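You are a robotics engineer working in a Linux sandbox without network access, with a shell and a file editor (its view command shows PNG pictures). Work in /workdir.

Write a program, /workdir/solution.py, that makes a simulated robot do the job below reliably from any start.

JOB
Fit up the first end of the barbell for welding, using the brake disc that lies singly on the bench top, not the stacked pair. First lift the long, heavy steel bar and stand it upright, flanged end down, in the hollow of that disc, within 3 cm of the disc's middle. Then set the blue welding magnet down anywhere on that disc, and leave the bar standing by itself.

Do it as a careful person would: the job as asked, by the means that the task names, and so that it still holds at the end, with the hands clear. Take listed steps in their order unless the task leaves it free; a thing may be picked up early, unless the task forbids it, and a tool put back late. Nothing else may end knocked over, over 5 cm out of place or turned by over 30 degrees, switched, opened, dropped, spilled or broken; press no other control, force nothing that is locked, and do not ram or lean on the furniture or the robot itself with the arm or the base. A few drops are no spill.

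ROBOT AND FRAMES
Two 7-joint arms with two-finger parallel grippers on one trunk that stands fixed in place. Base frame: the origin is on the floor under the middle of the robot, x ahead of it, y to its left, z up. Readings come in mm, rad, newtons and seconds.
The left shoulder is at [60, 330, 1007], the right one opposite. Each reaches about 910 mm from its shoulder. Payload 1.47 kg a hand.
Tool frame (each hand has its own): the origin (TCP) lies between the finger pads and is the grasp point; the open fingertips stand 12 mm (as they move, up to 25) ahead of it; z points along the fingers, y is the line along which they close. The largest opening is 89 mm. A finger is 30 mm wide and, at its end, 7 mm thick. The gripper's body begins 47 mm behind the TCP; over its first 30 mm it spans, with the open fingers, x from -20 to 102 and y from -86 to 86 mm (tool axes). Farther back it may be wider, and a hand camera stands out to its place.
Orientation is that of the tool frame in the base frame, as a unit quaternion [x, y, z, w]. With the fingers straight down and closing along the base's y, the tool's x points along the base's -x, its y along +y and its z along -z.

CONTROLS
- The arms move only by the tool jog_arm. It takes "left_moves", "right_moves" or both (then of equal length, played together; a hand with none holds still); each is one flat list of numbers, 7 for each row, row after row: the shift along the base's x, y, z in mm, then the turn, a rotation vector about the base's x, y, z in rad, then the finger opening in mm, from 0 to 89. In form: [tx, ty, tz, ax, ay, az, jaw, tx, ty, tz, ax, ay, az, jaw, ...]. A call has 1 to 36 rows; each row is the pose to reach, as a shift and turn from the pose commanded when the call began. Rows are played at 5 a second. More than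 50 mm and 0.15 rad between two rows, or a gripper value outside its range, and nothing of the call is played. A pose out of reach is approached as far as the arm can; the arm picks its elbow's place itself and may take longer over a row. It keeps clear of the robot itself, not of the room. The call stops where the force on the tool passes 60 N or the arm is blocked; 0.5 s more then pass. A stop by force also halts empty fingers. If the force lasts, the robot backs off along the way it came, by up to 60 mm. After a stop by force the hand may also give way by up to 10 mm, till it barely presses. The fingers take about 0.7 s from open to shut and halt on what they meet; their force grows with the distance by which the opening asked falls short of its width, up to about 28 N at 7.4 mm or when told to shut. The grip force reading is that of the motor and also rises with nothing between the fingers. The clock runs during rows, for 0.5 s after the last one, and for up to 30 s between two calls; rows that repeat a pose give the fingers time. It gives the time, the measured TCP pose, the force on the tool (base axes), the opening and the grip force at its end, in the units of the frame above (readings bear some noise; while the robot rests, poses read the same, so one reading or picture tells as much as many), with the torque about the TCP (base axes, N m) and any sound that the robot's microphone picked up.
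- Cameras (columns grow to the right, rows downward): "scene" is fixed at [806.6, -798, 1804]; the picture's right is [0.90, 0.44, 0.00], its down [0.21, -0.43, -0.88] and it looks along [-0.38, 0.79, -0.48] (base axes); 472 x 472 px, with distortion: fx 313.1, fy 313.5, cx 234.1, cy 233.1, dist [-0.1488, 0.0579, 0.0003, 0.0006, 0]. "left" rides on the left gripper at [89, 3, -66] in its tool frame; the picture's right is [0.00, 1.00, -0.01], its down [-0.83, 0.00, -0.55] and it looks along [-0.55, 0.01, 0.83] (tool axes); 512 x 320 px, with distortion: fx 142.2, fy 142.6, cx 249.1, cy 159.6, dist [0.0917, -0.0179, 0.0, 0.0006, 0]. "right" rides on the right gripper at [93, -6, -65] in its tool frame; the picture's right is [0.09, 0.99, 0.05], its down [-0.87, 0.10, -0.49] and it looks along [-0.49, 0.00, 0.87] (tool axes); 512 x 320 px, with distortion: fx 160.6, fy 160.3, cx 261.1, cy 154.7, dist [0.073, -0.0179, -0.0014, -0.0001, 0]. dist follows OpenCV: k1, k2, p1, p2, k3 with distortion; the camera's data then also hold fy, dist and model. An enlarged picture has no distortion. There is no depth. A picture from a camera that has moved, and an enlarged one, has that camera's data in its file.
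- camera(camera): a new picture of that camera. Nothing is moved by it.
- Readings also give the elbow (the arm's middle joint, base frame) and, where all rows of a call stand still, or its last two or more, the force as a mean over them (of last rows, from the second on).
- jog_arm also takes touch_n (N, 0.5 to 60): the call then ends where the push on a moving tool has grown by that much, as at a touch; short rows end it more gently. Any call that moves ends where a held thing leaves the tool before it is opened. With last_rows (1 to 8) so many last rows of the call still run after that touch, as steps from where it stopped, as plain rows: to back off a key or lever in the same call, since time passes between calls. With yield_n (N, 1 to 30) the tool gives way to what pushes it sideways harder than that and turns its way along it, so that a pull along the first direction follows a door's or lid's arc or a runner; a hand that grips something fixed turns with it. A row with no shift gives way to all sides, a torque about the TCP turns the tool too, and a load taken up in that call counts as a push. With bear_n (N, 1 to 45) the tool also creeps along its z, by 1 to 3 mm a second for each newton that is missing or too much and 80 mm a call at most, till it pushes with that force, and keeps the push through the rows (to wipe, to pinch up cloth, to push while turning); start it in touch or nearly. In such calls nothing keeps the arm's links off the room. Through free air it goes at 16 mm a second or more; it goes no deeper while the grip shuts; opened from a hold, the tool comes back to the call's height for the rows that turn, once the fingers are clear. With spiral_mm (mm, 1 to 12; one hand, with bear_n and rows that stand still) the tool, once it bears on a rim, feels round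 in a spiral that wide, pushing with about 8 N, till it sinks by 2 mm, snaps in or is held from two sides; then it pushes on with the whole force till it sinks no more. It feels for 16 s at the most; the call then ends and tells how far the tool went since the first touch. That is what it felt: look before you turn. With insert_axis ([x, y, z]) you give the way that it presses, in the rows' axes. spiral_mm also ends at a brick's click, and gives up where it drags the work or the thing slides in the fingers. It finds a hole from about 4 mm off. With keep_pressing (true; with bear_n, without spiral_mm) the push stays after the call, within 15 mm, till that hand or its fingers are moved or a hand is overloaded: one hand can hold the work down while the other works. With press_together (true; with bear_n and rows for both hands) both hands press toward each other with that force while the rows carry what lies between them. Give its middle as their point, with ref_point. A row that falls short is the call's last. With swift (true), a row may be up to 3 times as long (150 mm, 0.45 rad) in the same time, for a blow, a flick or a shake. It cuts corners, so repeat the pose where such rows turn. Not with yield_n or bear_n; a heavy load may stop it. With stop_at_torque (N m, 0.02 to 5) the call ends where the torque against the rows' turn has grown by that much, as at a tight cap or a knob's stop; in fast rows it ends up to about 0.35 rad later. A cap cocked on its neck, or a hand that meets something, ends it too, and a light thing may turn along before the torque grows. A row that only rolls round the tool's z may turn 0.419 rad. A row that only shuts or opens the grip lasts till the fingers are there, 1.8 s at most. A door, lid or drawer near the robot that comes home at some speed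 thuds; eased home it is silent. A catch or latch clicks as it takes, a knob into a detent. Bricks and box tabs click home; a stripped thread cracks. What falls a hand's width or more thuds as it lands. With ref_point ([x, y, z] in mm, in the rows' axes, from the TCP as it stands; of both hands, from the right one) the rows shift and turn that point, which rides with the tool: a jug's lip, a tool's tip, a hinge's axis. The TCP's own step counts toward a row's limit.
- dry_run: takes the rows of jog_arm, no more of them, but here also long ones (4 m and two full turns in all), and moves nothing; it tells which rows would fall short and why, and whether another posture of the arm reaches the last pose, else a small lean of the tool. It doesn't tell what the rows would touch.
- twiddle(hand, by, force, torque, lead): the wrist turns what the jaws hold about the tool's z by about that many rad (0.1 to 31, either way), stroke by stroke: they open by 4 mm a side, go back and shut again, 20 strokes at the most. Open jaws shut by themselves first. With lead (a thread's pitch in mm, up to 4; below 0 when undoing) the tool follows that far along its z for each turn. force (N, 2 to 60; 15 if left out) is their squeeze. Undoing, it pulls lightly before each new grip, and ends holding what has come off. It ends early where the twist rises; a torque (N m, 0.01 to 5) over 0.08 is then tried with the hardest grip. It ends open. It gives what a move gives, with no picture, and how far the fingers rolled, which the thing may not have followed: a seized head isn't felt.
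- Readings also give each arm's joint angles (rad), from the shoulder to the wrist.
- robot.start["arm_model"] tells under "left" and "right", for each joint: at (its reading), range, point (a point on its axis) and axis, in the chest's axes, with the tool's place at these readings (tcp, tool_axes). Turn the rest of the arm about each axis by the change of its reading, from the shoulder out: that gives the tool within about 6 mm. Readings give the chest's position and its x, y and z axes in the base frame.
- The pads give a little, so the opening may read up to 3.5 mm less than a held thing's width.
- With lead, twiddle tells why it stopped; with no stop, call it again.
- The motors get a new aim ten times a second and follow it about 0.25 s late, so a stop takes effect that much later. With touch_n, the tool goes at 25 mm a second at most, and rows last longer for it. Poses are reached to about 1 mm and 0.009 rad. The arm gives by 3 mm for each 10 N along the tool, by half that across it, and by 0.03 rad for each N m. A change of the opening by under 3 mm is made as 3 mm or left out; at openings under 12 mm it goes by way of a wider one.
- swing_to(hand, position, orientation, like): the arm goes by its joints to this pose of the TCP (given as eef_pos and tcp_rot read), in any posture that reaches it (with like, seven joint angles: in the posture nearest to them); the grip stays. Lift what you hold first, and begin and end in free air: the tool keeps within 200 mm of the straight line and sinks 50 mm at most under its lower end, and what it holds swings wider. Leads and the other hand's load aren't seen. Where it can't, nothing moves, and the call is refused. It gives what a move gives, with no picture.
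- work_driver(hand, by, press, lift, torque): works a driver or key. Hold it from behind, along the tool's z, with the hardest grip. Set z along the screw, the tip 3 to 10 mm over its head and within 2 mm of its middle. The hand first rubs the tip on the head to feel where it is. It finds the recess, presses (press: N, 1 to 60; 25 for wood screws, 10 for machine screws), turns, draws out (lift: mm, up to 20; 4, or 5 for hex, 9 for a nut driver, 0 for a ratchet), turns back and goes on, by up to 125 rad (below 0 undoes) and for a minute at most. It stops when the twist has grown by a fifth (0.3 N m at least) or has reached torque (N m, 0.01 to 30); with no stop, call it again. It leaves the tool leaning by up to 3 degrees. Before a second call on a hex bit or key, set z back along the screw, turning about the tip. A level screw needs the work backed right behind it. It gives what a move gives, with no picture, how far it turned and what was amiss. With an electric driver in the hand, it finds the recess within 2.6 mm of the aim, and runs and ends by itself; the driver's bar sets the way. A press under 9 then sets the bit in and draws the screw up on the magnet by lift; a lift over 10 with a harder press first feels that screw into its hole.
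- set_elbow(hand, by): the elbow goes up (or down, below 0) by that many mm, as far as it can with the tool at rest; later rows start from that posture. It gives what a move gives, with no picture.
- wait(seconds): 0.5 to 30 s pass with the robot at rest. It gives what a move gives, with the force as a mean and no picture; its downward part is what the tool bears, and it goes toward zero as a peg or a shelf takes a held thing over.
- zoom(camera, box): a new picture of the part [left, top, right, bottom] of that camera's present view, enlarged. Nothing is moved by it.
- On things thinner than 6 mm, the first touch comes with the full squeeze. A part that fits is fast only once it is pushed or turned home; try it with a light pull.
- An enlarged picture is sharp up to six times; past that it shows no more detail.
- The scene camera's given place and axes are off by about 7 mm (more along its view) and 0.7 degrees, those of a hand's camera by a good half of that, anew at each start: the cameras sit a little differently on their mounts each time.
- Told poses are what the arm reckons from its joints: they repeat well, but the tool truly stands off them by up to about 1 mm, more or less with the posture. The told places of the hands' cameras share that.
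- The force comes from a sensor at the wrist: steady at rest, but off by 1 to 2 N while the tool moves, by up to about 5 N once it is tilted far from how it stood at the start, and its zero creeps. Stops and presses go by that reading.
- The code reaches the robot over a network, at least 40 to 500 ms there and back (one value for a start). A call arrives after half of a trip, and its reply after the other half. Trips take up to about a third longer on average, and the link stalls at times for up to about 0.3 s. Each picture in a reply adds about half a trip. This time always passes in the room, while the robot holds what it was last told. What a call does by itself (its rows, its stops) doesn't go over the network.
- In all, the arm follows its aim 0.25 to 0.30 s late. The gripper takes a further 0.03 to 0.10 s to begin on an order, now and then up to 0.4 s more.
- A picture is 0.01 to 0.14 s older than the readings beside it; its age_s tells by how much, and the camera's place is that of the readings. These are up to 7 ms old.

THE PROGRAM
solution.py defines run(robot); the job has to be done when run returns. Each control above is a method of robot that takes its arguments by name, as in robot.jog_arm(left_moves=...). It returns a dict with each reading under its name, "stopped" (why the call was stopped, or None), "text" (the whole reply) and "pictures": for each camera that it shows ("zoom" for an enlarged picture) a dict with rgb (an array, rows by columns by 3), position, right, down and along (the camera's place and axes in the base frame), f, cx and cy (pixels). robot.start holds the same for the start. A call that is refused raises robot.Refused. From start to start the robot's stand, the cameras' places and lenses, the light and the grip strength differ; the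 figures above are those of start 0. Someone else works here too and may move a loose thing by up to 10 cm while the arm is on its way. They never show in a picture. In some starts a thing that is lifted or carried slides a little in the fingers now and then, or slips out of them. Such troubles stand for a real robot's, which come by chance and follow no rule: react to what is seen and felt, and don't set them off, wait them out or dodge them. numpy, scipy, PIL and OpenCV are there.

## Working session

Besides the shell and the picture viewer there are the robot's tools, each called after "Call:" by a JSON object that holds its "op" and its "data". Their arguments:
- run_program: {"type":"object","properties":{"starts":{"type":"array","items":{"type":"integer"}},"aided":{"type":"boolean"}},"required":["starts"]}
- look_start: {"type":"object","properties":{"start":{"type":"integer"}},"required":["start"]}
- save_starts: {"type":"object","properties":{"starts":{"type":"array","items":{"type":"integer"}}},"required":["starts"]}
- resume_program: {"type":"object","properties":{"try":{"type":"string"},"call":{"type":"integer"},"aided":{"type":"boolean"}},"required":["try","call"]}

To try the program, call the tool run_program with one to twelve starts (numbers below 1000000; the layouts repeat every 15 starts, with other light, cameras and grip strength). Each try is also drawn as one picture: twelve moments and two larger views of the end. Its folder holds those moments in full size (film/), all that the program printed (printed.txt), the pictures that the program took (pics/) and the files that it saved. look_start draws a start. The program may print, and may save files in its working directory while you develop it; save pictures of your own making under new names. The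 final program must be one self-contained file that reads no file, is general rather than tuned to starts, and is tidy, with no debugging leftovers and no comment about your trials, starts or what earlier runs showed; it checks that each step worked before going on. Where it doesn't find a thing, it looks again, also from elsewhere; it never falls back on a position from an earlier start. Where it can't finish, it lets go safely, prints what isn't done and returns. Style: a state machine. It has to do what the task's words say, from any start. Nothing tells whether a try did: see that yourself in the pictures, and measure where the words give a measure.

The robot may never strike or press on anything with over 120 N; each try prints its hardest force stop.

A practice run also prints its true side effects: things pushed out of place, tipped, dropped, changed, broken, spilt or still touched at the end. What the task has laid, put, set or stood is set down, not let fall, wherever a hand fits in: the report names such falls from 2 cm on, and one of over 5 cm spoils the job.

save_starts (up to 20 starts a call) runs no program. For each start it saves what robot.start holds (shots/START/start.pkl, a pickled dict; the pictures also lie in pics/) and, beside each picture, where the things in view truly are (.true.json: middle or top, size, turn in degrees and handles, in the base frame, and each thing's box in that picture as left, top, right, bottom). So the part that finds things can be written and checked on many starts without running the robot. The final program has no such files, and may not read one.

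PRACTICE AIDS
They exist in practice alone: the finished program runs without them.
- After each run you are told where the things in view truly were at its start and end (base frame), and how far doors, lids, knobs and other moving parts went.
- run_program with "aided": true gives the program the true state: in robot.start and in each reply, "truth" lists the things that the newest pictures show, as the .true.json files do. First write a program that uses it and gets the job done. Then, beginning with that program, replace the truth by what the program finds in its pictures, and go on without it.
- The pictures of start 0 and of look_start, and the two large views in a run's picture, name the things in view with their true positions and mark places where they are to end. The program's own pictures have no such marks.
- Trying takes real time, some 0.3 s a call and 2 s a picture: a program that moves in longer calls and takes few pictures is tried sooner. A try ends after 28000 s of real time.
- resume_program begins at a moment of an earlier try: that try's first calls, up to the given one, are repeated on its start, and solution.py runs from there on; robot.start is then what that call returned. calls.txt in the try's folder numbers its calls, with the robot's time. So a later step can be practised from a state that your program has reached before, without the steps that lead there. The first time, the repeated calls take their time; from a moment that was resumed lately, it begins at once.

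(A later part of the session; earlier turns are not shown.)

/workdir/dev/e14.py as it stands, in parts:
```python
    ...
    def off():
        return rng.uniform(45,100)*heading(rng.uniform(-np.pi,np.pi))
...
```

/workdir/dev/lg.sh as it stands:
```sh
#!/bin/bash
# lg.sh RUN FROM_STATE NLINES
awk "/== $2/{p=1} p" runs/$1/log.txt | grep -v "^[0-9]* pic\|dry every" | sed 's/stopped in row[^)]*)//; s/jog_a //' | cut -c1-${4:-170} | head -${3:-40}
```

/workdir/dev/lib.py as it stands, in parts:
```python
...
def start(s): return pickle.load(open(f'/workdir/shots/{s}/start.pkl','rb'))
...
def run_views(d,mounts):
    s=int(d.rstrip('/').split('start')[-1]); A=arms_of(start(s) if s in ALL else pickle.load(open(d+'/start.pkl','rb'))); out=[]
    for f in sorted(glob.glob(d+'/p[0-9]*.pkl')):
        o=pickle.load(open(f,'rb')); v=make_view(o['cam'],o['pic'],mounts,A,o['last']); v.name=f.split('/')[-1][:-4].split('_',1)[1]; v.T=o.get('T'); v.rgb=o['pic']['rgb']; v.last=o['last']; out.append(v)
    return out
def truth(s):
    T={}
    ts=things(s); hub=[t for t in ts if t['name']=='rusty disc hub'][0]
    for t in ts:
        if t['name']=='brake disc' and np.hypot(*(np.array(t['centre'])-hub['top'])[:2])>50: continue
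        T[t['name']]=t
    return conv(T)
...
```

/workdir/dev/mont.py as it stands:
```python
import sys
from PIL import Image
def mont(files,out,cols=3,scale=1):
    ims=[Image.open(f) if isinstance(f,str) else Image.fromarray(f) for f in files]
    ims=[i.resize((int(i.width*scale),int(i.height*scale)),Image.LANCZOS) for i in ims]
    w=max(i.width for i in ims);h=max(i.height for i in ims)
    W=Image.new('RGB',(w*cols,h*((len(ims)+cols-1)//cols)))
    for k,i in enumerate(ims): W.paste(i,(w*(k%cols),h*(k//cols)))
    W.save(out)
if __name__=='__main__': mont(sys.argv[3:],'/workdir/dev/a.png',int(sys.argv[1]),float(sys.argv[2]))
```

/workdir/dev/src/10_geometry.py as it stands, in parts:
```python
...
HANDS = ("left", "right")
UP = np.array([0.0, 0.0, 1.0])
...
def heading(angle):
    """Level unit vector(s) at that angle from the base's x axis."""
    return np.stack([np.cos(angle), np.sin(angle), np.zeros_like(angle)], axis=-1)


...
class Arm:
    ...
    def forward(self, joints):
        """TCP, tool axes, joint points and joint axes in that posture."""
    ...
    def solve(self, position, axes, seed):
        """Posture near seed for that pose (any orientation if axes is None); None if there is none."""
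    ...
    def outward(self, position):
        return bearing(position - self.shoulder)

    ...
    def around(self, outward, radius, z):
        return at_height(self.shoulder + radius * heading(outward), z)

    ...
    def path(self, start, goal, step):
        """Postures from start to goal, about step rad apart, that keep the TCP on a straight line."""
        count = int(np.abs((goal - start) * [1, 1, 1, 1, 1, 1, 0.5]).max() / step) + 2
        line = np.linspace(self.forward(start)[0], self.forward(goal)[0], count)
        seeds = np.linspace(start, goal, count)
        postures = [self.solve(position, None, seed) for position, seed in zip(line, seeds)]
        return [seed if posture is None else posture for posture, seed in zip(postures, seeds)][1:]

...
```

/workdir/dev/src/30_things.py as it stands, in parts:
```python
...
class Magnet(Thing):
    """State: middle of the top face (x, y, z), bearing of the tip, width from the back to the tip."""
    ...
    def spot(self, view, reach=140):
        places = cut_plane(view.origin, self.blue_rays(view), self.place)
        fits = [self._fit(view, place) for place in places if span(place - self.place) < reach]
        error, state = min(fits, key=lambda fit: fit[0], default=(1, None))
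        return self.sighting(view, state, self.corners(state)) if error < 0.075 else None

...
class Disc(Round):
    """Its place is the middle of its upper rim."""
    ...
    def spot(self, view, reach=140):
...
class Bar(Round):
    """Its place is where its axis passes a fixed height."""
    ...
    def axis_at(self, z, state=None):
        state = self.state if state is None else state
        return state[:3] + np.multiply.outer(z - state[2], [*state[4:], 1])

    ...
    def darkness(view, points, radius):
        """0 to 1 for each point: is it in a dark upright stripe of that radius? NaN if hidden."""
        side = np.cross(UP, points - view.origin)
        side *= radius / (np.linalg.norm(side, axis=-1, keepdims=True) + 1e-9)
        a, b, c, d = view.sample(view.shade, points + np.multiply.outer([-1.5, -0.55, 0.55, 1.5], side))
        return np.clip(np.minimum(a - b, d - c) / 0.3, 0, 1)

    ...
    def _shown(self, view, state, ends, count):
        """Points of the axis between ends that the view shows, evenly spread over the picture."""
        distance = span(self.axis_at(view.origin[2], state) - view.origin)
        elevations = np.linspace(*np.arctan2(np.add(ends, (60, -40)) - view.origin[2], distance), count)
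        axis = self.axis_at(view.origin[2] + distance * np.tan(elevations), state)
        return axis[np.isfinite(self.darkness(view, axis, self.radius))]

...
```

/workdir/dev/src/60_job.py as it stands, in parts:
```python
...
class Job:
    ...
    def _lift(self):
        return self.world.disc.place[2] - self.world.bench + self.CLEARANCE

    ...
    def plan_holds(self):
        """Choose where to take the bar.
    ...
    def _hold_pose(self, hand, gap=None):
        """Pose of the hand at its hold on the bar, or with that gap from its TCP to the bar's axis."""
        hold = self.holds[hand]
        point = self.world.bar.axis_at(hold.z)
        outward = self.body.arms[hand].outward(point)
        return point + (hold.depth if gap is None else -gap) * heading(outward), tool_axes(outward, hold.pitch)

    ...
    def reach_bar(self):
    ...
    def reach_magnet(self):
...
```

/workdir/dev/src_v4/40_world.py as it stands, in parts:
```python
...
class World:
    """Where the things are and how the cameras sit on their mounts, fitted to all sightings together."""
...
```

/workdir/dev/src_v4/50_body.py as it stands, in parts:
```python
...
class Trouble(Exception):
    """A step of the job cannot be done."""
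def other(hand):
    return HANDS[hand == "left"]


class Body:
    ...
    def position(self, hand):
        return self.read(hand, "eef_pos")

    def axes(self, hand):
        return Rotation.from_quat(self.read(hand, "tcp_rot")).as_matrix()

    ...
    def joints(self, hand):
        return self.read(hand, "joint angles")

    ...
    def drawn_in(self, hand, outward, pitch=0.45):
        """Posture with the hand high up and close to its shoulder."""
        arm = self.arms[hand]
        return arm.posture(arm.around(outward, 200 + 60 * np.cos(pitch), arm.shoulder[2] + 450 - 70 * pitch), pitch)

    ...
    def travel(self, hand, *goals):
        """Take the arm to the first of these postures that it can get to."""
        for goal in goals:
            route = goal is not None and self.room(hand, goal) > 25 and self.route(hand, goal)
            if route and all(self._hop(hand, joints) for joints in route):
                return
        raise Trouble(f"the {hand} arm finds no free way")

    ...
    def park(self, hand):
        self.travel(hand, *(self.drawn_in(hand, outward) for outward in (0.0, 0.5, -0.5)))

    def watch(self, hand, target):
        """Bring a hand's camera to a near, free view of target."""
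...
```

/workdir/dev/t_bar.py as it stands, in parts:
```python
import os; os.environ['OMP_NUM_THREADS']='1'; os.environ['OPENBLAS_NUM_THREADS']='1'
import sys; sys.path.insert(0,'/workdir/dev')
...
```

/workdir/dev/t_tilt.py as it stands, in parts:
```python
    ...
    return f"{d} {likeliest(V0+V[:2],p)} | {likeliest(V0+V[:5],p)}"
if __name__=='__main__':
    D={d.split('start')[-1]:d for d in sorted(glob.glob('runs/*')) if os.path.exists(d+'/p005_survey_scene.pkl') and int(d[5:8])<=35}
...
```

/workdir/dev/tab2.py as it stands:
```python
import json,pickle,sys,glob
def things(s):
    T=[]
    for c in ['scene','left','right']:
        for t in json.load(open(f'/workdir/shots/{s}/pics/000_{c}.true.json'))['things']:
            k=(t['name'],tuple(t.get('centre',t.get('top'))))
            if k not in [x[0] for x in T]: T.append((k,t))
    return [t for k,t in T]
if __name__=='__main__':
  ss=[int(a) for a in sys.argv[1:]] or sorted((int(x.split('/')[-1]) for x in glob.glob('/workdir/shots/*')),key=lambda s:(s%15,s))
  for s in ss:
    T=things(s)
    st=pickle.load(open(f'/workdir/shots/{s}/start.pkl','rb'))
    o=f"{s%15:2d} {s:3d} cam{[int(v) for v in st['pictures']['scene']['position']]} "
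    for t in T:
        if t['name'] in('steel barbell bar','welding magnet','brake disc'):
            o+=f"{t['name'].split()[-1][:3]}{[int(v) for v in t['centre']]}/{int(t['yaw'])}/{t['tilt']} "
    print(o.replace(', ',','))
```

Call:
{"op": "run_program", "data": {"starts": [180,181,182,183,184,185,187,188,189,190,237,239], "aided": true}}

```text
start 180: the program ran to its end; ended at 263 s after 160 calls; force stops 0; side effects: none; picture: runs/050_start180/film.png
truly, at the start (base frame, mm): steel barbell bar middle [550.0, 232.0, 1329.0], turned -84.0 degrees; rusty disc hub top [625.0, 3.0, 854.0], turned -96.0 degrees; welding magnet middle [531.0, -211.0, 855.0], turned -84.0 degrees; brake disc middle [625.0, 3.0, 870.0], turned -84.0 degrees; welding gauntlet middle [456.0, 399.0, 861.0]
truly, at the end (base frame, mm): steel barbell bar middle [624.0, 3.0, 1335.0], turned -109.0 degrees; rusty disc hub top [625.0, 3.0, 854.0], turned -96.0 degrees; welding magnet middle [579.0, -72.0, 898.0], turned -87.0 degrees; brake disc middle [625.0, 3.0, 870.0], turned -84.0 degrees
truly, parts that move: front hinge leaf turns from 0 (shut) to 180 (open) degrees: -0 at the start, -0 to -0 on the way, -0 at the end; thumb screw turns from 0 (shut) to 720 (open) degrees: 0 at the start, 0 to 0 on the way, 0 at the end; back hinge leaf turns from 0 (shut) to 180 (open) degrees: -0 at the start, -0 to -0 on the way, -0 at the end; top drawer slides from 0 (shut) to 355 (open) mm: 45.6 at the start, 45.6 to 45.6 on the way, 45.6 at the end
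{'bar': (1, [-87.0, 33.0]), 'disc': (1, [-53.0, 71.0]), 'magnet': (1, [32.0, -48.0])}
Done: the bar stands 1 mm from the disc's middle, the magnet lies on the disc.
su plho reba plho reba grba liba caba loba plba chse (2.8) ceba loba plba chse (0.9) reba fima rema fima rema grma plma fima in

start 181: the program ran to its end; ended at 237 s after 163 calls; force stops 0; side effects: none; picture: runs/050_start181/film.png
truly, at the start (base frame, mm): steel barbell bar middle [475.0, 323.0, 1395.0], turned -94.0 degrees; rusty disc hub top [513.0, 53.0, 899.0], turned -106.0 degrees; welding magnet middle [366.0, -167.0, 900.0], turned -94.0 degrees; brake disc middle [513.0, 53.0, 916.0], turned -94.0 degrees; welding gauntlet middle [446.0, 559.0, 908.0]; steel practice plate middle [526.0, -488.0, 895.0], turned -109.0 degrees; spare wire spool middle [661.0, 319.0, 945.0], turned -125.0 degrees
truly, at the end (base frame, mm): steel barbell bar middle [515.0, 52.0, 1402.0], turned -122.0 degrees; rusty disc hub top [513.0, 53.0, 899.0], turned -106.0 degrees; welding magnet middle [443.0, -29.0, 946.0], turned -74.0 degrees; brake disc middle [513.0, 53.0, 916.0], turned -94.0 degrees
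truly, parts that move: front hinge leaf turns from 0 (shut) to 180 (open) degrees: -0 at the start, -0 to -0 on the way, -0 at the end; thumb screw turns from 0 (shut) to 720 (open) degrees: 0 at the start, 0 to 0 on the way, 0 at the end; back hinge leaf turns from 0 (shut) to 180 (open) degrees: -0 at the start, -0 to -0 on the way, -0 at the end; top drawer slides from 0 (shut) to 401 (open) mm: 0 at the start, 0 to 0 on the way, 0 at the end
{'bar': (1, [-58.0, -4.0]), 'disc': (1, [88.0, 15.0]), 'magnet': (0, [-3.0, 70.0])}
Done: the bar stands 3 mm from the disc's middle, the magnet lies on the disc.
su plho reba plho reba grba liba caba loba plba loba chse (4.5) ceba loba plba chse (1.8) reba fima rema fima rema grma plma fima in

start 182: the program ran to its end; ended at 194 s after 116 calls; force stops 0; side effects: none; picture: runs/050_start182/film.png
truly, at the start (base frame, mm): steel barbell bar middle [514.0, 194.0, 1398.0], turned -96.0 degrees; rusty disc hub top [538.0, -45.0, 900.0], turned -108.0 degrees; welding magnet middle [402.0, -234.0, 900.0], turned -96.0 degrees; brake disc middle [538.0, -45.0, 916.0], turned -96.0 degrees; welding gauntlet middle [482.0, 387.0, 907.0]; paste tub lid middle [634.0, -351.0, 984.0], turned 35.0 degrees; welding gauntlet middle [546.0, 502.0, 907.0]; cutting paste tub middle [634.0, -351.0, 941.0], turned 35.0 degrees; lid middle [690.0, 143.0, 1101.0], turned 132.0 degrees; steel practice plate middle [524.0, -559.0, 896.0], turned -93.0 degrees
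truly, at the end (base frame, mm): steel barbell bar middle [539.0, -46.0, 1404.0], turned -118.0 degrees; rusty disc hub top [538.0, -45.0, 900.0], turned -108.0 degrees; welding magnet middle [402.0, -234.0, 900.0], turned -96.0 degrees; brake disc middle [538.0, -45.0, 916.0], turned -96.0 degrees; paste tub lid middle [634.0, -351.0, 984.0], turned 35.0 degrees; large steel washer middle [636.0, -243.0, 896.0], turned -62.0 degrees; cutting paste tub middle [634.0, -351.0, 941.0], turned 35.0 degrees; lid middle [690.0, 143.0, 1101.0], turned 132.0 degrees
truly, parts that move: front hinge leaf turns from 0 (shut) to 180 (open) degrees: -0 at the start, -0 to -0 on the way, -0 at the end; back hinge leaf turns from 0 (shut) to 180 (open) degrees: -0 at the start, -0 to -0 on the way, -0 at the end; thumb screw turns from 0 (shut) to 720 (open) degrees: 0 at the start, 0 to 0 on the way, 0 at the end
{'bar': (1, [-64.0, 23.0]), 'disc': (1, [-1.0, 68.0]), 'magnet': (0, [-17.0, -53.0])}
Stopped, as the held bar cannot be made out. Not done: stand the bar in the disc; set the magnet on the disc.
su plho reba plho reba grba liba caba loba plba chse (3.5) ceba loba plba loba plba reba

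start 183: the program ran to its end; ended at 251 s after 160 calls; force stops 0; side effects: none; picture: runs/050_start183/film.png
truly, at the start (base frame, mm): steel barbell bar middle [552.0, 300.0, 1387.0], turned -92.0 degrees; rusty disc hub top [593.0, 62.0, 890.0], turned -104.0 degrees; welding magnet middle [469.0, -136.0, 890.0], turned -92.0 degrees; brake disc middle [593.0, 62.0, 906.0], turned -92.0 degrees; welding gauntlet middle [520.0, 508.0, 897.0]
truly, at the end (base frame, mm): steel barbell bar middle [594.0, 61.0, 1394.0], turned -104.0 degrees; rusty disc hub top [593.0, 62.0, 890.0], turned -104.0 degrees; welding magnet middle [533.0, -13.0, 935.0], turned -72.0 degrees; brake disc middle [593.0, 62.0, 906.0], turned -92.0 degrees
truly, parts that move: front hinge leaf turns from 0 (shut) to 180 (open) degrees: -0 at the start, -0 to -0 on the way, -0 at the end; back hinge leaf turns from 0 (shut) to 180 (open) degrees: -0 at the start, -0 to -0 on the way, -0 at the end; thumb screw turns from 0 (shut) to 720 (open) degrees: 0 at the start, 0 to 0 on the way, 0 at the end; top drawer slides from 0 (shut) to 355 (open) mm: 0 at the start, 0 to 0 on the way, 0 at the end
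{'bar': (0, [80.0, 14.0]), 'disc': (1, [-75.0, 54.0]), 'magnet': (1, [24.0, -48.0])}
Done: the bar stands 2 mm from the disc's middle, the magnet lies on the disc.
su plho reba plho reba grba liba caba loba plba chse (2.1) ceba loba plba chse (0.5) reba fima rema fima rema grma plma fima in

start 184: the program ran to its end; ended at 251 s after 167 calls; force stops 0; side effects: none; picture: runs/050_start184/film.png
truly, at the start (base frame, mm): steel barbell bar middle [529.0, 316.0, 1332.0], turned -87.0 degrees; rusty disc hub top [587.0, 85.0, 852.0], turned -99.0 degrees; welding magnet middle [481.0, -120.0, 853.0], turned -87.0 degrees; brake disc middle [587.0, 85.0, 868.0], turned -87.0 degrees; welding gauntlet middle [481.0, 519.0, 859.0]; lid middle [739.0, 354.0, 1050.0], turned 17.0 degrees
truly, at the end (base frame, mm): steel barbell bar middle [589.0, 87.0, 1338.0], turned -102.0 degrees; rusty disc hub top [587.0, 85.0, 852.0], turned -99.0 degrees; welding magnet middle [536.0, 7.0, 896.0], turned -68.0 degrees; brake disc middle [587.0, 85.0, 868.0], turned -87.0 degrees
truly, parts that move: front hinge leaf turns from 0 (shut) to 180 (open) degrees: -0 at the start, -0 to -0 on the way, -0 at the end; top drawer slides from 0 (shut) to 351 (open) mm: 0 at the start, 0 to 0 on the way, 0 at the end; thumb screw turns from 0 (shut) to 720 (open) degrees: 0 at the start, 0 to 0 on the way, 0 at the end; back hinge leaf turns from 0 (shut) to 180 (open) degrees: -0 at the start, -0 to -0 on the way, -0 at the end; second drawer slides from 0 (shut) to 351 (open) mm: 0 at the start, 0 to 0 on the way, 0 at the end
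{'bar': (1, [25.0, 71.0]), 'disc': (1, [18.0, 62.0]), 'magnet': (1, [-58.0, -6.0])}
Done: the bar stands 3 mm from the disc's middle, the magnet lies on the disc.
su plho reba plho reba grba liba caba loba plba chse (1.8) ceba loba plba chse (0.4) reba fima rema fima rema grma plma fima in

start 185: the program ran to its end; ended at 31 s after 16 calls; force stops 0; side effects: none; picture: runs/050_start185/film.png
truly, at the start (base frame, mm): steel barbell bar middle [580.0, 164.0, 1520.0], turned -90.0 degrees; rusty disc hub top [636.0, -103.0, 975.0], turned -102.0 degrees; welding magnet middle [505.0, -334.0, 976.0], turned -90.0 degrees; brake disc middle [636.0, -103.0, 993.0], turned -90.0 degrees; welding gauntlet middle [534.0, 398.0, 983.0]; welding gauntlet middle [586.0, 550.0, 983.0]; lid middle [725.0, -421.0, 1100.0], turned 64.0 degrees; spanner middle [455.0, 309.0, 823.0], turned 6.0 degrees; spanner middle [455.0, 368.0, 823.0], turned 3.0 degrees; cross screwdriver middle [466.0, 225.0, 835.0], turned -2.0 degrees; top drawer middle [469.0, 182.0, 843.0], slid to 62.6 (shut 0.0, open 403.0); flat screwdriver middle [466.0, 161.0, 837.0], turned 3.0 degrees
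truly, at the end (base frame, mm): steel barbell bar middle [580.0, 164.0, 1520.0], turned -90.0 degrees; rusty disc hub top [636.0, -103.0, 975.0], turned -102.0 degrees; welding magnet middle [505.0, -334.0, 976.0], turned -90.0 degrees; brake disc middle [636.0, -103.0, 993.0], turned -90.0 degrees
truly, parts that move: top drawer slides from 0 (shut) to 403 (open) mm: 62.6 at the start, 62.6 to 62.6 on the way, 62.6 at the end
{'bar': (0, [-8.0, 66.0]), 'disc': (1, [-67.0, 65.0]), 'magnet': (1, [-86.0, 33.0])}
Stopped, as the left arm finds no free way. Not done: stand the bar in the disc; set the magnet on the disc.
su plho reba

start 187: the program ran to its end; ended at 246 s after 162 calls; force stops 0; side effects: none; picture: runs/050_start187/film.png
truly, at the start (base frame, mm): steel barbell bar middle [487.0, 297.0, 1215.0], turned -89.0 degrees; rusty disc hub top [540.0, 62.0, 780.0], turned -101.0 degrees; welding magnet middle [427.0, -143.0, 781.0], turned -89.0 degrees; brake disc middle [540.0, 62.0, 794.0], turned -89.0 degrees
truly, at the end (base frame, mm): steel barbell bar middle [541.0, 64.0, 1221.0], turned -106.0 degrees; rusty disc hub top [540.0, 62.0, 780.0], turned -101.0 degrees; welding magnet middle [485.0, -17.0, 821.0], turned -70.0 degrees; brake disc middle [540.0, 62.0, 794.0], turned -89.0 degrees
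truly, parts that move: front hinge leaf turns from 0 (shut) to 180 (open) degrees: -0 at the start, -0 to -0 on the way, -0 at the end; back hinge leaf turns from 0 (shut) to 180 (open) degrees: -0 at the start, -0 to -0 on the way, -0 at the end; thumb screw turns from 0 (shut) to 720 (open) degrees: 0 at the start, 0 to 0 on the way, 0 at the end; top drawer slides from 0 (shut) to 356 (open) mm: 36.5 at the start, 36.5 to 36.5 on the way, 36.5 at the end
{'bar': (1, [27.0, 49.0]), 'disc': (1, [63.0, -5.0]), 'magnet': (1, [64.0, 50.0])}
Done: the bar stands 5 mm from the disc's middle, the magnet lies on the disc.
su plho reba plho reba grba liba caba loba plba chse (4.4) ceba loba plba chse (0.8) reba fima rema fima rema grma plma fima in

start 188: the program ran to its end; ended at 224 s after 154 calls; force stops 0; side effects: none; picture: runs/050_start188/film.png
truly, at the start (base frame, mm): steel barbell bar middle [502.0, 287.0, 1231.0], turned -88.0 degrees; rusty disc hub top [563.0, 47.0, 792.0], turned -100.0 degrees; welding magnet middle [452.0, -167.0, 793.0], turned -88.0 degrees; brake disc middle [563.0, 47.0, 806.0], turned -88.0 degrees
truly, at the end (base frame, mm): steel barbell bar middle [563.0, 48.0, 1237.0], turned -107.0 degrees; rusty disc hub top [563.0, 47.0, 792.0], turned -100.0 degrees; welding magnet middle [507.0, -34.0, 833.0], turned -68.0 degrees; brake disc middle [563.0, 47.0, 806.0], turned -88.0 degrees
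truly, parts that move: front hinge leaf turns from 0 (shut) to 180 (open) degrees: -0 at the start, -0 to -0 on the way, -0 at the end; thumb screw turns from 0 (shut) to 720 (open) degrees: 0 at the start, 0 to 0 on the way, 0 at the end; back hinge leaf turns from 0 (shut) to 180 (open) degrees: -0 at the start, -0 to -0 on the way, -0 at the end; top drawer slides from 0 (shut) to 365 (open) mm: 0 at the start, 0 to 0 on the way, 0 at the end; second drawer slides from 0 (shut) to 365 (open) mm: 44.8 at the start, 44.8 to 44.8 on the way, 44.8 at the end
{'bar': (0, [-3.0, -51.0]), 'disc': (0, [84.0, 7.0]), 'magnet': (0, [-1.0, 50.0])}
Done: the bar stands 1 mm from the disc's middle, the magnet lies on the disc.
su plho reba plho reba grba liba caba loba plba chse (3.4) ceba loba plba chse (1.1) reba fima rema fima rema grma plma fima in

start 189: the program ran to its end; ended at 237 s after 159 calls; force stops 0; side effects: none; picture: runs/050_start189/film.png
truly, at the start (base frame, mm): steel barbell bar middle [480.0, 276.0, 1435.0], turned -96.0 degrees; rusty disc hub top [503.0, 28.0, 921.0], turned -108.0 degrees; welding magnet middle [360.0, -167.0, 921.0], turned -96.0 degrees; brake disc middle [503.0, 28.0, 937.0], turned -96.0 degrees; oil can middle [607.0, -314.0, 1011.0], turned 175.0 degrees; welding gauntlet middle [463.0, 493.0, 928.0]; steel practice plate middle [482.0, -460.0, 917.0], turned -84.0 degrees; large steel washer middle [562.0, -149.0, 916.0], turned -137.0 degrees; steel practice plate middle [560.0, -522.0, 917.0], turned -101.0 degrees; top drawer middle [438.0, 298.0, 796.0], slid to 0.0 (shut 0.0, open 367.0)
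truly, at the end (base frame, mm): steel barbell bar middle [504.0, 28.0, 1441.0], turned -117.0 degrees; rusty disc hub top [503.0, 28.0, 921.0], turned -108.0 degrees; welding magnet middle [441.0, -36.0, 968.0], turned -99.0 degrees; brake disc middle [503.0, 28.0, 937.0], turned -96.0 degrees
truly, parts that move: top drawer slides from 0 (shut) to 367 (open) mm: 0 at the start, 0 to 0 on the way, 0 at the end; front hinge leaf turns from 0 (shut) to 180 (open) degrees: -0 at the start, -0 to -0 on the way, -0 at the end; thumb screw turns from 0 (shut) to 720 (open) degrees: 0 at the start, 0 to 0 on the way, 0 at the end; back hinge leaf turns from 0 (shut) to 180 (open) degrees: -0 at the start, -0 to -0 on the way, -0 at the end
{'bar': (1, [-78.0, 53.0]), 'disc': (1, [-24.0, -47.0]), 'magnet': (0, [-91.0, 23.0])}
Done: the bar stands 2 mm from the disc's middle, the magnet lies on the disc.
su plho reba plho reba grba liba caba loba plba chse (7.0) ceba loba plba chse (1.9) reba fima rema fima rema grma plma fima in

start 190: the program ran to its end; ended at 259 s after 161 calls; force stops 0; side effects: none; picture: runs/050_start190/film.png
truly, at the start (base frame, mm): steel barbell bar middle [560.0, 187.0, 1239.0], turned -95.0 degrees; rusty disc hub top [586.0, -52.0, 793.0], turned -107.0 degrees; welding magnet middle [451.0, -244.0, 794.0], turned -95.0 degrees; brake disc middle [586.0, -52.0, 808.0], turned -95.0 degrees
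truly, at the end (base frame, mm): steel barbell bar middle [587.0, -52.0, 1245.0], turned -116.0 degrees; rusty disc hub top [586.0, -52.0, 793.0], turned -107.0 degrees; welding magnet middle [504.0, -103.0, 835.0], turned -93.0 degrees; brake disc middle [586.0, -52.0, 808.0], turned -95.0 degrees
truly, parts that move: front hinge leaf turns from 0 (shut) to 180 (open) degrees: -0 at the start, -0 to -0 on the way, -0 at the end; thumb screw turns from 0 (shut) to 720 (open) degrees: 0 at the start, 0 to 0 on the way, 0 at the end; back hinge leaf turns from 0 (shut) to 180 (open) degrees: -0 at the start, -0 to -0 on the way, -0 at the end; top drawer slides from 0 (shut) to 355 (open) mm: 0 at the start, 0 to 0 on the way, 0 at the end; second drawer slides from 0 (shut) to 355 (open) mm: 0 at the start, 0 to 0 on the way, 0 at the end
{'bar': (1, [-18.0, 42.0]), 'disc': (1, [-65.0, 58.0]), 'magnet': (0, [93.0, -32.0])}
Done: the bar stands 2 mm from the disc's middle, the magnet lies on the disc.
su plho reba plho reba grba liba caba loba plba chse (4.7) ceba loba plba chse (0.5) reba fima rema fima rema grma plma fima in

start 237: the program ran to its end; ended at 191 s after 125 calls; force stops 0; side effects: none; picture: runs/050_start237/film.png
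truly, at the start (base frame, mm): steel barbell bar middle [585.0, 540.0, 1516.0], turned -84.0 degrees; rusty disc hub top [669.0, 276.0, 972.0], turned -96.0 degrees; welding magnet middle [560.0, 30.0, 972.0], turned -84.0 degrees; brake disc middle [669.0, 276.0, 989.0], turned -84.0 degrees
truly, at the end (base frame, mm): steel barbell bar middle [669.0, 276.0, 1524.0], turned -112.0 degrees; rusty disc hub top [669.0, 276.0, 972.0], turned -96.0 degrees; welding magnet middle [560.0, 30.0, 972.0], turned -84.0 degrees; brake disc middle [669.0, 276.0, 989.0], turned -84.0 degrees
truly, parts that move: thumb screw turns from 0 (shut) to 720 (open) degrees: 0 at the start, 0 to 0 on the way, 0 at the end; front hinge leaf turns from 0 (shut) to 180 (open) degrees: -0 at the start, -0 to -0 on the way, -0 at the end; back hinge leaf turns from 0 (shut) to 180 (open) degrees: -0 at the start, -0 to -0 on the way, -0 at the end
{'bar': (1, [31.0, -43.0]), 'disc': (1, [82.0, -11.0]), 'magnet': (1, [71.0, -45.0])}
The right hand cannot reach: the left one bears the bar alone, over its rated payload.
Stopped, as neither hand can take the magnet to the disc. Not done: set the magnet on the disc.
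su plho reba plho reba grba liba caba loba plba loba chse (14.4) ceba loba plba chse (0.6) reba fima rema

start 239: the program ran to its end; ended at 329 s after 179 calls; force stops 0; side effects: none; picture: runs/050_start239/film.png
truly, at the start (base frame, mm): steel barbell bar middle [250.0, 739.0, 1566.0], turned -39.0 degrees; rusty disc hub top [495.0, 615.0, 1006.0], turned -51.0 degrees; welding magnet middle [593.0, 366.0, 1006.0], turned -39.0 degrees; brake disc middle [495.0, 615.0, 1024.0], turned -39.0 degrees
truly, at the end (base frame, mm): steel barbell bar middle [495.0, 617.0, 1573.0], turned -65.0 degrees; rusty disc hub top [495.0, 615.0, 1006.0], turned -51.0 degrees; welding magnet middle [521.0, 519.0, 1057.0], turned -42.0 degrees; brake disc middle [495.0, 615.0, 1024.0], turned -39.0 degrees
truly, parts that move: front hinge leaf turns from 0 (shut) to 180 (open) degrees: -0 at the start, -0 to -0 on the way, -0 at the end; back hinge leaf turns from 0 (shut) to 180 (open) degrees: -0 at the start, -0 to -0 on the way, -0 at the end; top drawer slides from 0 (shut) to 405 (open) mm: 0 at the start, 0 to 0 on the way, 0 at the end
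{'bar': (1, [53.0, 69.0]), 'disc': (1, [-80.0, -20.0]), 'magnet': (0, [-64.0, 19.0])}
The right hand cannot reach: the left one bears the bar alone, over its rated payload.
Done: the bar stands 3 mm from the disc's middle, the magnet lies on the disc.
su plho reba plho reba grba liba caba loba plba loba chse (9.5c) ceba loba plba chse (1.0c) reba fima rema fima rema grma plma fima in
```

```bash
cd /workdir && cp dev/sol_final_049.py solution.py; bash dev/lg.sh 050_start182 plumb_bar 100 150 | awk '!(/gauge_bar/ && $2==last && /False/){print} {last=$2}'; echo; bash dev/lg.sh 050_start185 plan_holds 20 200; echo;  bash dev/lg.sh 050_start237 find_magnet 20 200
```

```text
== plumb_bar pic 25
68 124s |r 532 -47 1264 F -0.3 -1.6 1.0 T -0.02 0.17 0.23 w88.9 felt 1.2 -0.8 lean -0.3 -0.2 bar(535 -47 1404 900 0 0) 
69 127s |r 392 -126 1261 F -0.1 -1.4 1.0 T -0.02 0.17 0.24 w88.9 bar(535 -46 1404 900 0 0) 
70 128s |r 376 -137 1225 F 0.1 -0.9 0.5 T 0.00 0.05 0.16 w88.9 bar(535 -47 1404 900 0 0) 
71 swing 130s |r 376 -137 1225 q 0.6 -1.1 0.1 2.9 0.3 -0.0 -0.2  
72 131s |r 360 -148 1188 F 0.4 -0.5 0.4 T 0.01 0.00 0.15 w88.9  
    gauge_bar p28 True  bar[lr/2] 533.3 -47.1 1523.3 13.1 0.1 0.0 c27 3s
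    track p28 1.9  disc[sr/3] 538.2 -44.2 934.3 118.0 0.0 0.0 c29 1s
== check_seat pic 28
    SEAT [3.5 0.2] coarse [5.6 3.4] true [3. 2.]
== centre_bar pic 32
80 137s |l 529 -27 1524 F 0.2 -1.6 3.0 T -0.42 0.02 0.02 w27.3 bar(533 -33 1405 900 0 2) 
81 138s |l 530 -26 1524 F -0.2 -1.5 3.2 T -0.36 0.20 0.05 w27.3 bar(534 -32 1405 900 0 2) 
82 140s |l 533 -44 1523 F 0.7 0.7 3.7 T -0.12 0.41 -0.02 w27.3 bar(536 -46 1404 900 0 0) 
83 142s |l 534 -64 1524 F 0.3 0.4 3.7 T -0.19 0.23 -0.01 w27.3 bar(537 -62 1405 900 0 2) 
84 143s |l 535 -64 1524 F 0.4 0.0 3.4 T -0.37 0.06 0.00 w27.3 bar(538 -62 1405 900 0 2) 
85 145s |l 536 -44 1523 F 0.8 0.4 4.6 T -0.15 0.56 -0.05 w27.3 bar(539 -46 1404 900 0 0) 
== lower_bar pic 32
== plumb_bar pic 32
    gauge_bar p35 False  bar[/0] 535.6 -43.6 1523.3 13.1 0.0 -0.0 c28 1s
89 152s |r 364 -146 1289 F 0.0 -1.3 1.0 T -0.03 0.15 0.22 w88.9  
    gauge_bar p38 False  bar[/0] 535.6 -43.6 1523.3 13.1 -0.0 -0.0 c28 1s
93 157s |r 365 -146 1288 F -0.1 -0.4 0.4 T 0.01 -0.01 0.12 w88.9  
    gauge_bar p41 False  bar[/0] 535.6 -43.6 1523.3 13.1 -0.0 0.0 c28 1s
97 165s |r 364 -147 1288 F -0.2 -1.3 0.4 T 0.03 0.08 0.22 w88.9 bar(538 -46 1404 900 0 0) 
98 166s |r 364 -146 1288 F 0.1 -1.9 1.3 T -0.08 0.26 0.30 w88.9  
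99 167s |r 365 -147 1288 F 0.2 -2.6 1.3 T -0.15 0.28 0.38 w88.9  
    gauge_bar p44 False  bar[/0] 535.6 -43.6 1523.3 13.1 -0.0 0.0 c28 1s
== lower_bar pic 44
== plumb_bar pic 44
103 173s |r 381 -130 1266 F 0.3 -2.4 1.0 T -0.08 0.21 0.33 w88.9 bar(538 -46 1404 900 0 0) 
104 175s |r 365 -145 1223 F 0.0 -0.9 0.6 T 0.00 0.08 0.16 w88.9  
105 176s |r 364 -147 1189 F 0.5 -0.6 1.0 T 0.00 0.04 0.18 w88.9  
    gauge_bar p47 True  bar[lr/2] 536.9 -46.3 1523.3 13.1 0.2 0.1 c29 1s
    track p47 0.4  disc[sr/5] 538.1 -43.8 934.2 118.0 0.0 0.0 c30 0s
== release_bar pic 47
109 182s |l 536 -44 1523 F 0.2 0.2 -0.2 T -0.09 0.01 -0.01 w38.1 bar(545 -50 1405 900 0 1) 
110 184s |l 536 -44 1523 F 0.3 0.2 -0.1 T -0.09 0.01 -0.02 w88.9 bar(540 -47 1404 900 0 0) 
    gauge_bar p50 True  bar[lrs/3] 537.8 -46.2 1523.3 13.1 -0.0 -0.2 c33 1s
114 189s |l 407 52 1521 F 0.6 0.2 -0.2 T -0.09 0.01 -0.05 w88.9 bar(539 -46 1404 900 0 0) 
115 192s |l 360 191 1473 F 0.2 -0.3 0.4 T -0.02 0.06 0.04 w88.9  
116 194s |l 314 330 1425 F 0.4 -0.4 0.5 T 0.05 0.10 0.07 w88.9  

== plan_holds pic 5
13 28s |l 389 142 1348 F 0.2 -0.4 -0.4 T 0.02 -0.05 0.04 w88.8  
14 30s |l 470 20 1271 F 0.2 -0.1 -0.5 T 0.00 -0.06 0.02 w88.8  
    track p7 0.4  disc[ls/9] 629.7 -101.5 1019.4 133.2 0.0 -0.0 c10 0s
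    track p7 0.0  bar[s/6] 572.6 163.1 1421.8 14.9 0.1 -0.1 c10 1s
    track p7 0.6  magnet[ls/8] 516.1 -349.4 984.7 -44.5 72.6 c10 0s
{'right': Hold(z=np.float64(1445.8388329824038), pitch=np.float64(-0.35000000000000003), depth=-3), 'left': Hold(z=np.float64(1235.8388329824038), pitch=0.0, depth=-3)} len 1090 bench 969.792047030863
== reach_bar pic 7

== find_magnet pic 45
    track p48 0.1  magnet[sl/9] 577.4 14.9 981.1 -38.4 73.7 c17 0s
== reach_magnet pic 48
123 186s |r 474 -19 1319 F 0.4 0.1 0.0 T -0.02 0.01 0.00 w88.8  
124 188s |r 394 -174 1372 F 0.4 0.3 -0.1 T -0.02 0.00 -0.01 w88.8  
125 191s |r 314 -331 1425 F 0.5 -0.2 -0.2 T 0.01 -0.01 0.02 w88.8  
```

```bash
cd /workdir && cat > dev/t_g.py <<'E'
import sys; sys.path.insert(0,'dev')
from lib import *
w=World(); V=run_views('runs/050_start182',w.mounts)
ims=[]
bar=Bar([538,-46,1523,13.1,0.0,0],Bar.HELD)
for n in (26,27,28,33,34,35,37,40,43):
    v=V[n-1]; ends=(893,1880)
    ax=bar._shown(v,bar.state,ends,160)
    s=[bar.spot(v,ends,r) for r in (12,30)]
    print(n,v.name,len(ax),ax[[0,-1],2] if len(ax) else '',Bar.darkness(v,ax,13.1).mean() if len(ax) else '',[x and x.state[:2] for x in s])
    im=v.rgb.copy(); im[v.clear<np.linalg.norm(v.origin-bar.place)]//=2; ims.append(im)
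mont(ims[3:],'dev/a.png',3)
print(V[25].T['steel barbell bar'])
E
python dev/t_g.py; grep "bar\[" runs/050_start182/log.txt | head -20 | cut -c1-120
```

```text
26 plumb_bar_left 53 [1554.8 1630.4] 0.40093625 [array([529., -49.]), array([529., -49.])]
27 plumb_bar_right 65 [ 953.  1266.8] 0.43264818 [array([538., -49.]), array([538., -49.])]
28 plumb_bar_scene 145 [ 953. 1840.] 0.15041661 [None, None]
33 plumb_bar_left 52 [1556.8 1628.7] 0.8761816 [array([532., -46.]), array([532., -46.])]
34 plumb_bar_right 65 [ 953.  1266.7] 0.4236151 [array([541., -49.]), array([541., -49.])]
35 plumb_bar_scene 145 [ 953. 1840.] 0.425193 [None, None]
37 plumb_bar_right 98 [ 953.  1442.2] 0.6235849 [array([535., -52.]), array([535., -52.])]
40 plumb_bar_right 76 [ 953. 1377.] 0.5484399 [array([538., -49.]), array([538., -49.])]
43 plumb_bar_right 108 [1059.6 1523.1] 0.6306693 [array([541., -49.]), array([541., -49.])]
{'name': 'steel barbell bar', 'centre': [535.0, -47.0, 1404.0], 'size': [68.0, 68.0, 1008.0], 'yaw': -117.0, 'tilt': 0, 'foot_top_z': [900.0, 1908.0]}
    find_all p2 []  bar[slr/3] 517.4 195.8 1339.4 12.9 -0.0 0.0 disc[srllr/5] 540.6 -42.7 935.2 117.7 0.0 0.0 magnet[srl
    track p5 3.4  bar[slr/6] 516.3 192.6 1339.4 12.9 -0.0 -0.0 c12 1s
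    find_all p5 []  bar[slrslr/6] 515.4 192.7 1339.4 12.9 -0.0 -0.0 disc[srllrslr/8] 539.0 -44.9 934.6 118.1 0.0 0.0 mag
    track p7 0.3  bar[sr/8] 514.2 193.0 1339.4 12.9 -0.0 -0.1 c20 0s
    track p9 0.0  bar[/0] 450.7 215.6 1339.4 12.9 -0.0 -0.1 c20 0s
    track p11 65.9  bar[lr/2] 512.9 193.8 1339.4 12.9 -0.0 -0.0 c21 2s
    track p13 0.6  bar[sr/4] 513.9 193.5 1339.4 12.9 -0.0 -0.1 c23 1s
    track p15 0.1  bar[rl/6] 513.8 193.5 1339.4 13.0 -0.0 -0.1 c25 1s
    track p17 0.1  bar[rl/8] 513.7 193.4 1339.4 13.0 -0.0 -0.1 c25 1s
    track p19 0.1  bar[rl/10] 513.6 193.4 1339.4 13.0 -0.0 -0.1 c26 1s
    gauge_bar p22 True  bar[lrs/3] 514.6 192.8 1596.6 13.0 -0.2 -0.2 c28 1s
    gauge_bar p25 True  bar[lrs/3] 527.7 80.0 1596.5 13.1 0.1 -0.1 c32 3s
    gauge_bar p28 True  bar[lr/2] 533.3 -47.1 1523.3 13.1 0.1 0.0 c27 3s
    gauge_bar p35 False  bar[/0] 535.6 -43.6 1523.3 13.1 0.0 -0.0 c28 1s
    gauge_bar p35 False  bar[/0] 535.6 -43.6 1523.3 13.1 0.0 0.0 c28 1s
    gauge_bar p35 False  bar[/0] 535.6 -43.6 1523.3 13.1 -0.0 0.0 c28 1s
    gauge_bar p35 False  bar[/0] 535.6 -43.6 1523.3 13.1 -0.0 0.0 c28 0s
    gauge_bar p35 False  bar[/0] 535.6 -43.6 1523.3 13.1 -0.0 0.0 c28 0s
    gauge_bar p38 False  bar[/0] 535.6 -43.6 1523.3 13.1 -0.0 -0.0 c28 1s
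    gauge_bar p38 False  bar[/0] 535.6 -43.6 1523.3 13.1 -0.0 -0.0 c28 1s
```

View /workdir/dev/a.png

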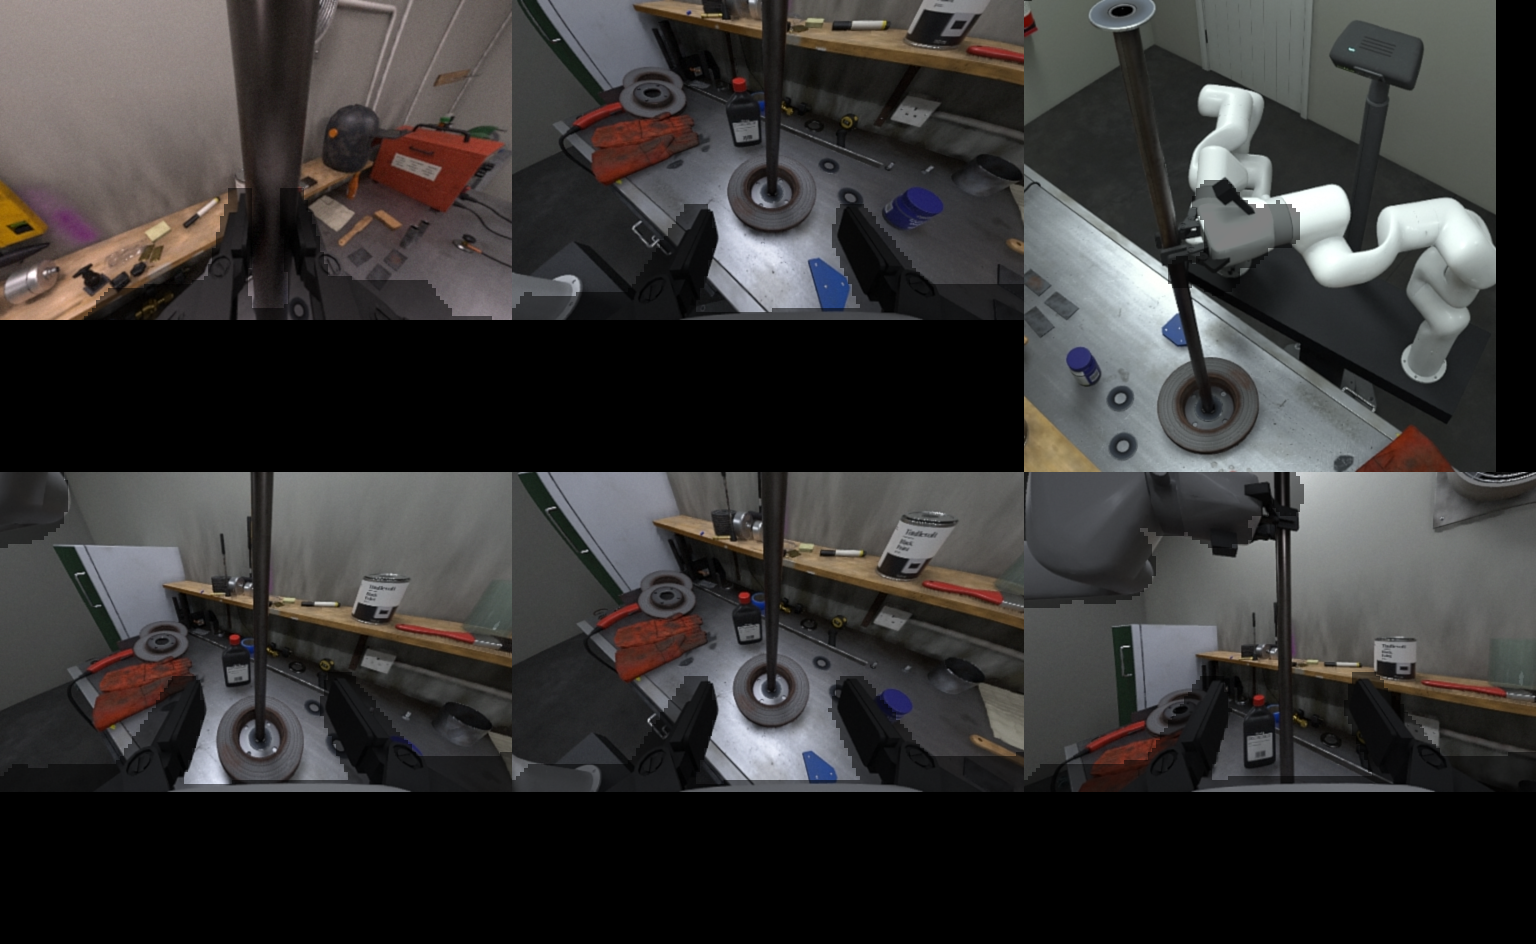

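```bash
cd /workdir && cat dev/t_plan.py | head -50; nproc
```

```text
import sys; sys.path.insert(0,'/workdir/dev')
from lib import *
np.set_printoptions(precision=2)
class Fake:
    class Refused(Exception): pass
    def __init__(s,st): s.start=st; s.r=dict(st); s.n=0
    def swing_to(s,hand,position,like,orientation):
        s.r[hand+'_eef_pos']=position; s.r[hand+'_tcp_rot']=orientation; s.r[hand+'_joint angles']=like; s.n+=1; s.m=min(s.m,s.b.room(hand,np.array(like))); return s.r
for s in map(int,sys.argv[1:]):
    st=start(s); T=truth(s); r=Fake(st); j=Job(r); w=j.world; b=j.body; r.b=b; r.m=999; b.readings=r.r
    w.magnet=w.gauge=Magnet(T['magnet'],Magnet.UNKNOWN); w.disc=Disc([*T['disc'],0,0],Disc.UNKNOWN); w.bar=Bar([*T['bar'][:2],1300,15,0,0],Bar.UNKNOWN); w.bar_length=T['bar'][3]-T['bar'][2]
    w.measure_bar=lambda v:False; w.track=lambda *a,**k:0; b.look=lambda *c:[]
    def put(h,p,R):
        q=b.arms[h].solve(p,R,b.joints(h)); assert q is not None,(h,p); r.swing_to(h,p,q,Rotation.from_matrix(R).as_quat()); r.m=999
    def rep(t): print('  ',t,r.n,round(r.m),b.joints('left'),b.joints('right')); r.n=0; r.m=999
    t=time.time(); print(s)
    for h,a in b.arms.items(): put(h,a.around(a.outward(b.position(h)),200,1347),b.axes(h))
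    for h,sd in zip(HANDS,(-1,1)): b.travel(h,b.drawn_in(h,sd*.25))
    rep('ready'); j.plan_holds(); print('  ',{h:(round(x.z-w.bench),x.pitch) for h,x in j.holds.items()}); rep('watch')
    for h in list(j.holds)[::-1]: b.travel(h,b.arms[h].posture(j._hold_pose(h,160)[0],j.holds[h].pitch))
    rep('standoff'); w.bar.state[:2]=w.disc.state[:2]
    for h in j.holds: put(h,*j._hold_pose(h,0 if h==j.upper else 160))
    b.watch(other(j.upper),w.bar.axis_at(w.bench+60)); rep('watch'); put(j.upper,*j._hold_pose(j.upper,160)); b.park(j.upper); rep('park')
    b.jog=lambda *a,**k:True
    j.reach_magnet(); rep('mag '+j.picker); yaw=bearing(b.axes(j.picker)[:,0]); c=j._best_seat(j.picker,w.magnet.place,yaw); print('  ',round(yaw,2),np.array(c),j._room_above(j.picker,j._seat(c[1]),c[2]),time.time()-t)
2
```

```bash
cd /workdir && cat > dev/t_reach.py <<'E'
import sys,io,contextlib,os; os.environ['OMP_NUM_THREADS']='1'; sys.path.insert(0,'/workdir/dev')
from lib import *
class Fake:
    class Refused(Exception): pass
    def __init__(s,st): s.start=st
def one(a):
    s,k=a; rng=np.random.default_rng(s*100+k); off=lambda: rng.uniform(40,100)*heading(rng.uniform(-4,4))*(k>0)
    st=start(s); T=truth(s); j=Job(Fake(st)); w=j.world; b=j.body; b.readings=dict(st)
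    ob,om,od=off(),off(),off()*(k%2)
    w.magnet=w.gauge=Magnet(T['magnet'],Magnet.UNKNOWN); w.disc=Disc([*T['disc'],0,0],Disc.UNKNOWN); w.bar=Bar([*T['bar'][:2],1300,15,0,0],Bar.UNKNOWN); w.bar_length=T['bar'][3]-T['bar'][2]
    if k%2: ob=om=od
    w.bar.state[:3]+=ob; w.magnet.state[:3]+=om; w.disc.state[:3]+=od
    w.measure_bar=lambda v:False; w.track=lambda *a,**k:0; b.look=lambda *c:[]
    def hop(h,q):
        p,R,_,_=b.arms[h].forward(q); b.readings.update({h+'_eef_pos':p,h+'_tcp_rot':Rotation.from_matrix(R).as_quat(),h+'_joint angles':q}); return True
    b._hop=hop
    def put(h,p,R):
        q=b.arms[h].solve(p,R,b.joints(h))
        if q is None: raise Trouble('put '+h)
        hop(h,q)
    res=[]; tag='ready'
    try:
      with contextlib.redirect_stdout(io.StringIO()):
        for h,a in b.arms.items(): put(h,a.around(a.outward(b.position(h)),200,1347),b.axes(h))
        for h,sd in zip(HANDS,(-1,1)): b.travel(h,b.drawn_in(h,sd*.25),b.drawn_in(h,0,.9))
        tag='plan'; j.plan_holds(); tag='standoff'
        jog=b.jog; b.jog=lambda *a,**k:True
        j.reach_bar(); tag='hold'
        for h in j.holds: put(h,*j._hold_pose(h))
        w.bar.state[:2]=w.disc.state[:2]; tag='atdisc'
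        for h in j.holds: p,R=j._hold_pose(h); put(h,p+j._lift()*UP,R)
        tag='back'
        for h in j.holds: put(h,*j._hold_pose(h,0 if h==j.upper else 160))
        tag='watch'; b.watch(other(j.upper),w.bar.axis_at(w.bench+60)); tag='park'; put(j.upper,*j._hold_pose(j.upper,160)); b.park(j.upper); b.park(other(j.upper))
    except Trouble as e: res.append(f'{tag}: {e} bar{ob[:2].round()} disc{od[:2].round()}')
    w.bar.state[:2]=w.disc.state[:2]; b.jog=lambda *a,**k:True
    for h in HANDS: hop(h,b.drawn_in(h,0.0))
    try: j.reach_magnet()
    except Trouble as e: res.append(f'MAG {e} {om[:2].round()}')
    return s,k,len(j.holds),res,getattr(j,'pick_pitch',0)
if __name__=='__main__':
    import multiprocessing as mp
    with mp.Pool(2) as p: R=p.map(one,[(s,k) for s in range(15) if s!=6 for k in range(int(sys.argv[1]))])
    for r in R:
        if r[3]: print(*r[:4])
    print(len(R),'fail',sum(bool(r[3]) for r in R),'onehand',collections.Counter(r[0] for r in R if r[2]==1),collections.Counter(round(r[4],2) for r in R))
E
time python dev/t_reach.py 15
```

```text
1 3 0 ['ready: the left arm finds no free way bar[-91.   3.] disc[-91.   3.]']
1 11 0 ['ready: the left arm finds no free way bar[-86.  -1.] disc[-86.  -1.]']
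2 11 2 ['back: put left bar[-41. -43.] disc[-41. -43.]']
5 4 2 ['standoff: the left arm finds no free way bar[-32.  25.] disc[-0. -0.]']
5 5 1 ['standoff: the right arm finds no free way bar[86.  7.] disc[86.  7.]']
5 14 2 ['standoff: the left arm finds no free way bar[-62.  52.] disc[-0.  0.]']
12 3 1 ['MAG neither hand can take the magnet to the disc [ 14. -71.]']
12 4 1 ['MAG neither hand can take the magnet to the disc [ 78. -47.]']
12 5 1 ['MAG neither hand can take the magnet to the disc [  1. -89.]']
12 9 1 ['MAG neither hand can take the magnet to the disc [ 47. -14.]']
12 11 1 ['MAG neither hand can take the magnet to the disc [88. 41.]']
14 10 1 ['MAG neither hand can take the magnet to the disc [ 84. -21.]']
210 fail 12 onehand Counter({12: 15, 14: 15, 11: 8, 4: 1, 5: 1}) Counter({0: 210})
real	0m58.971s
user	1m47.068s
sys	0m0.225s
```

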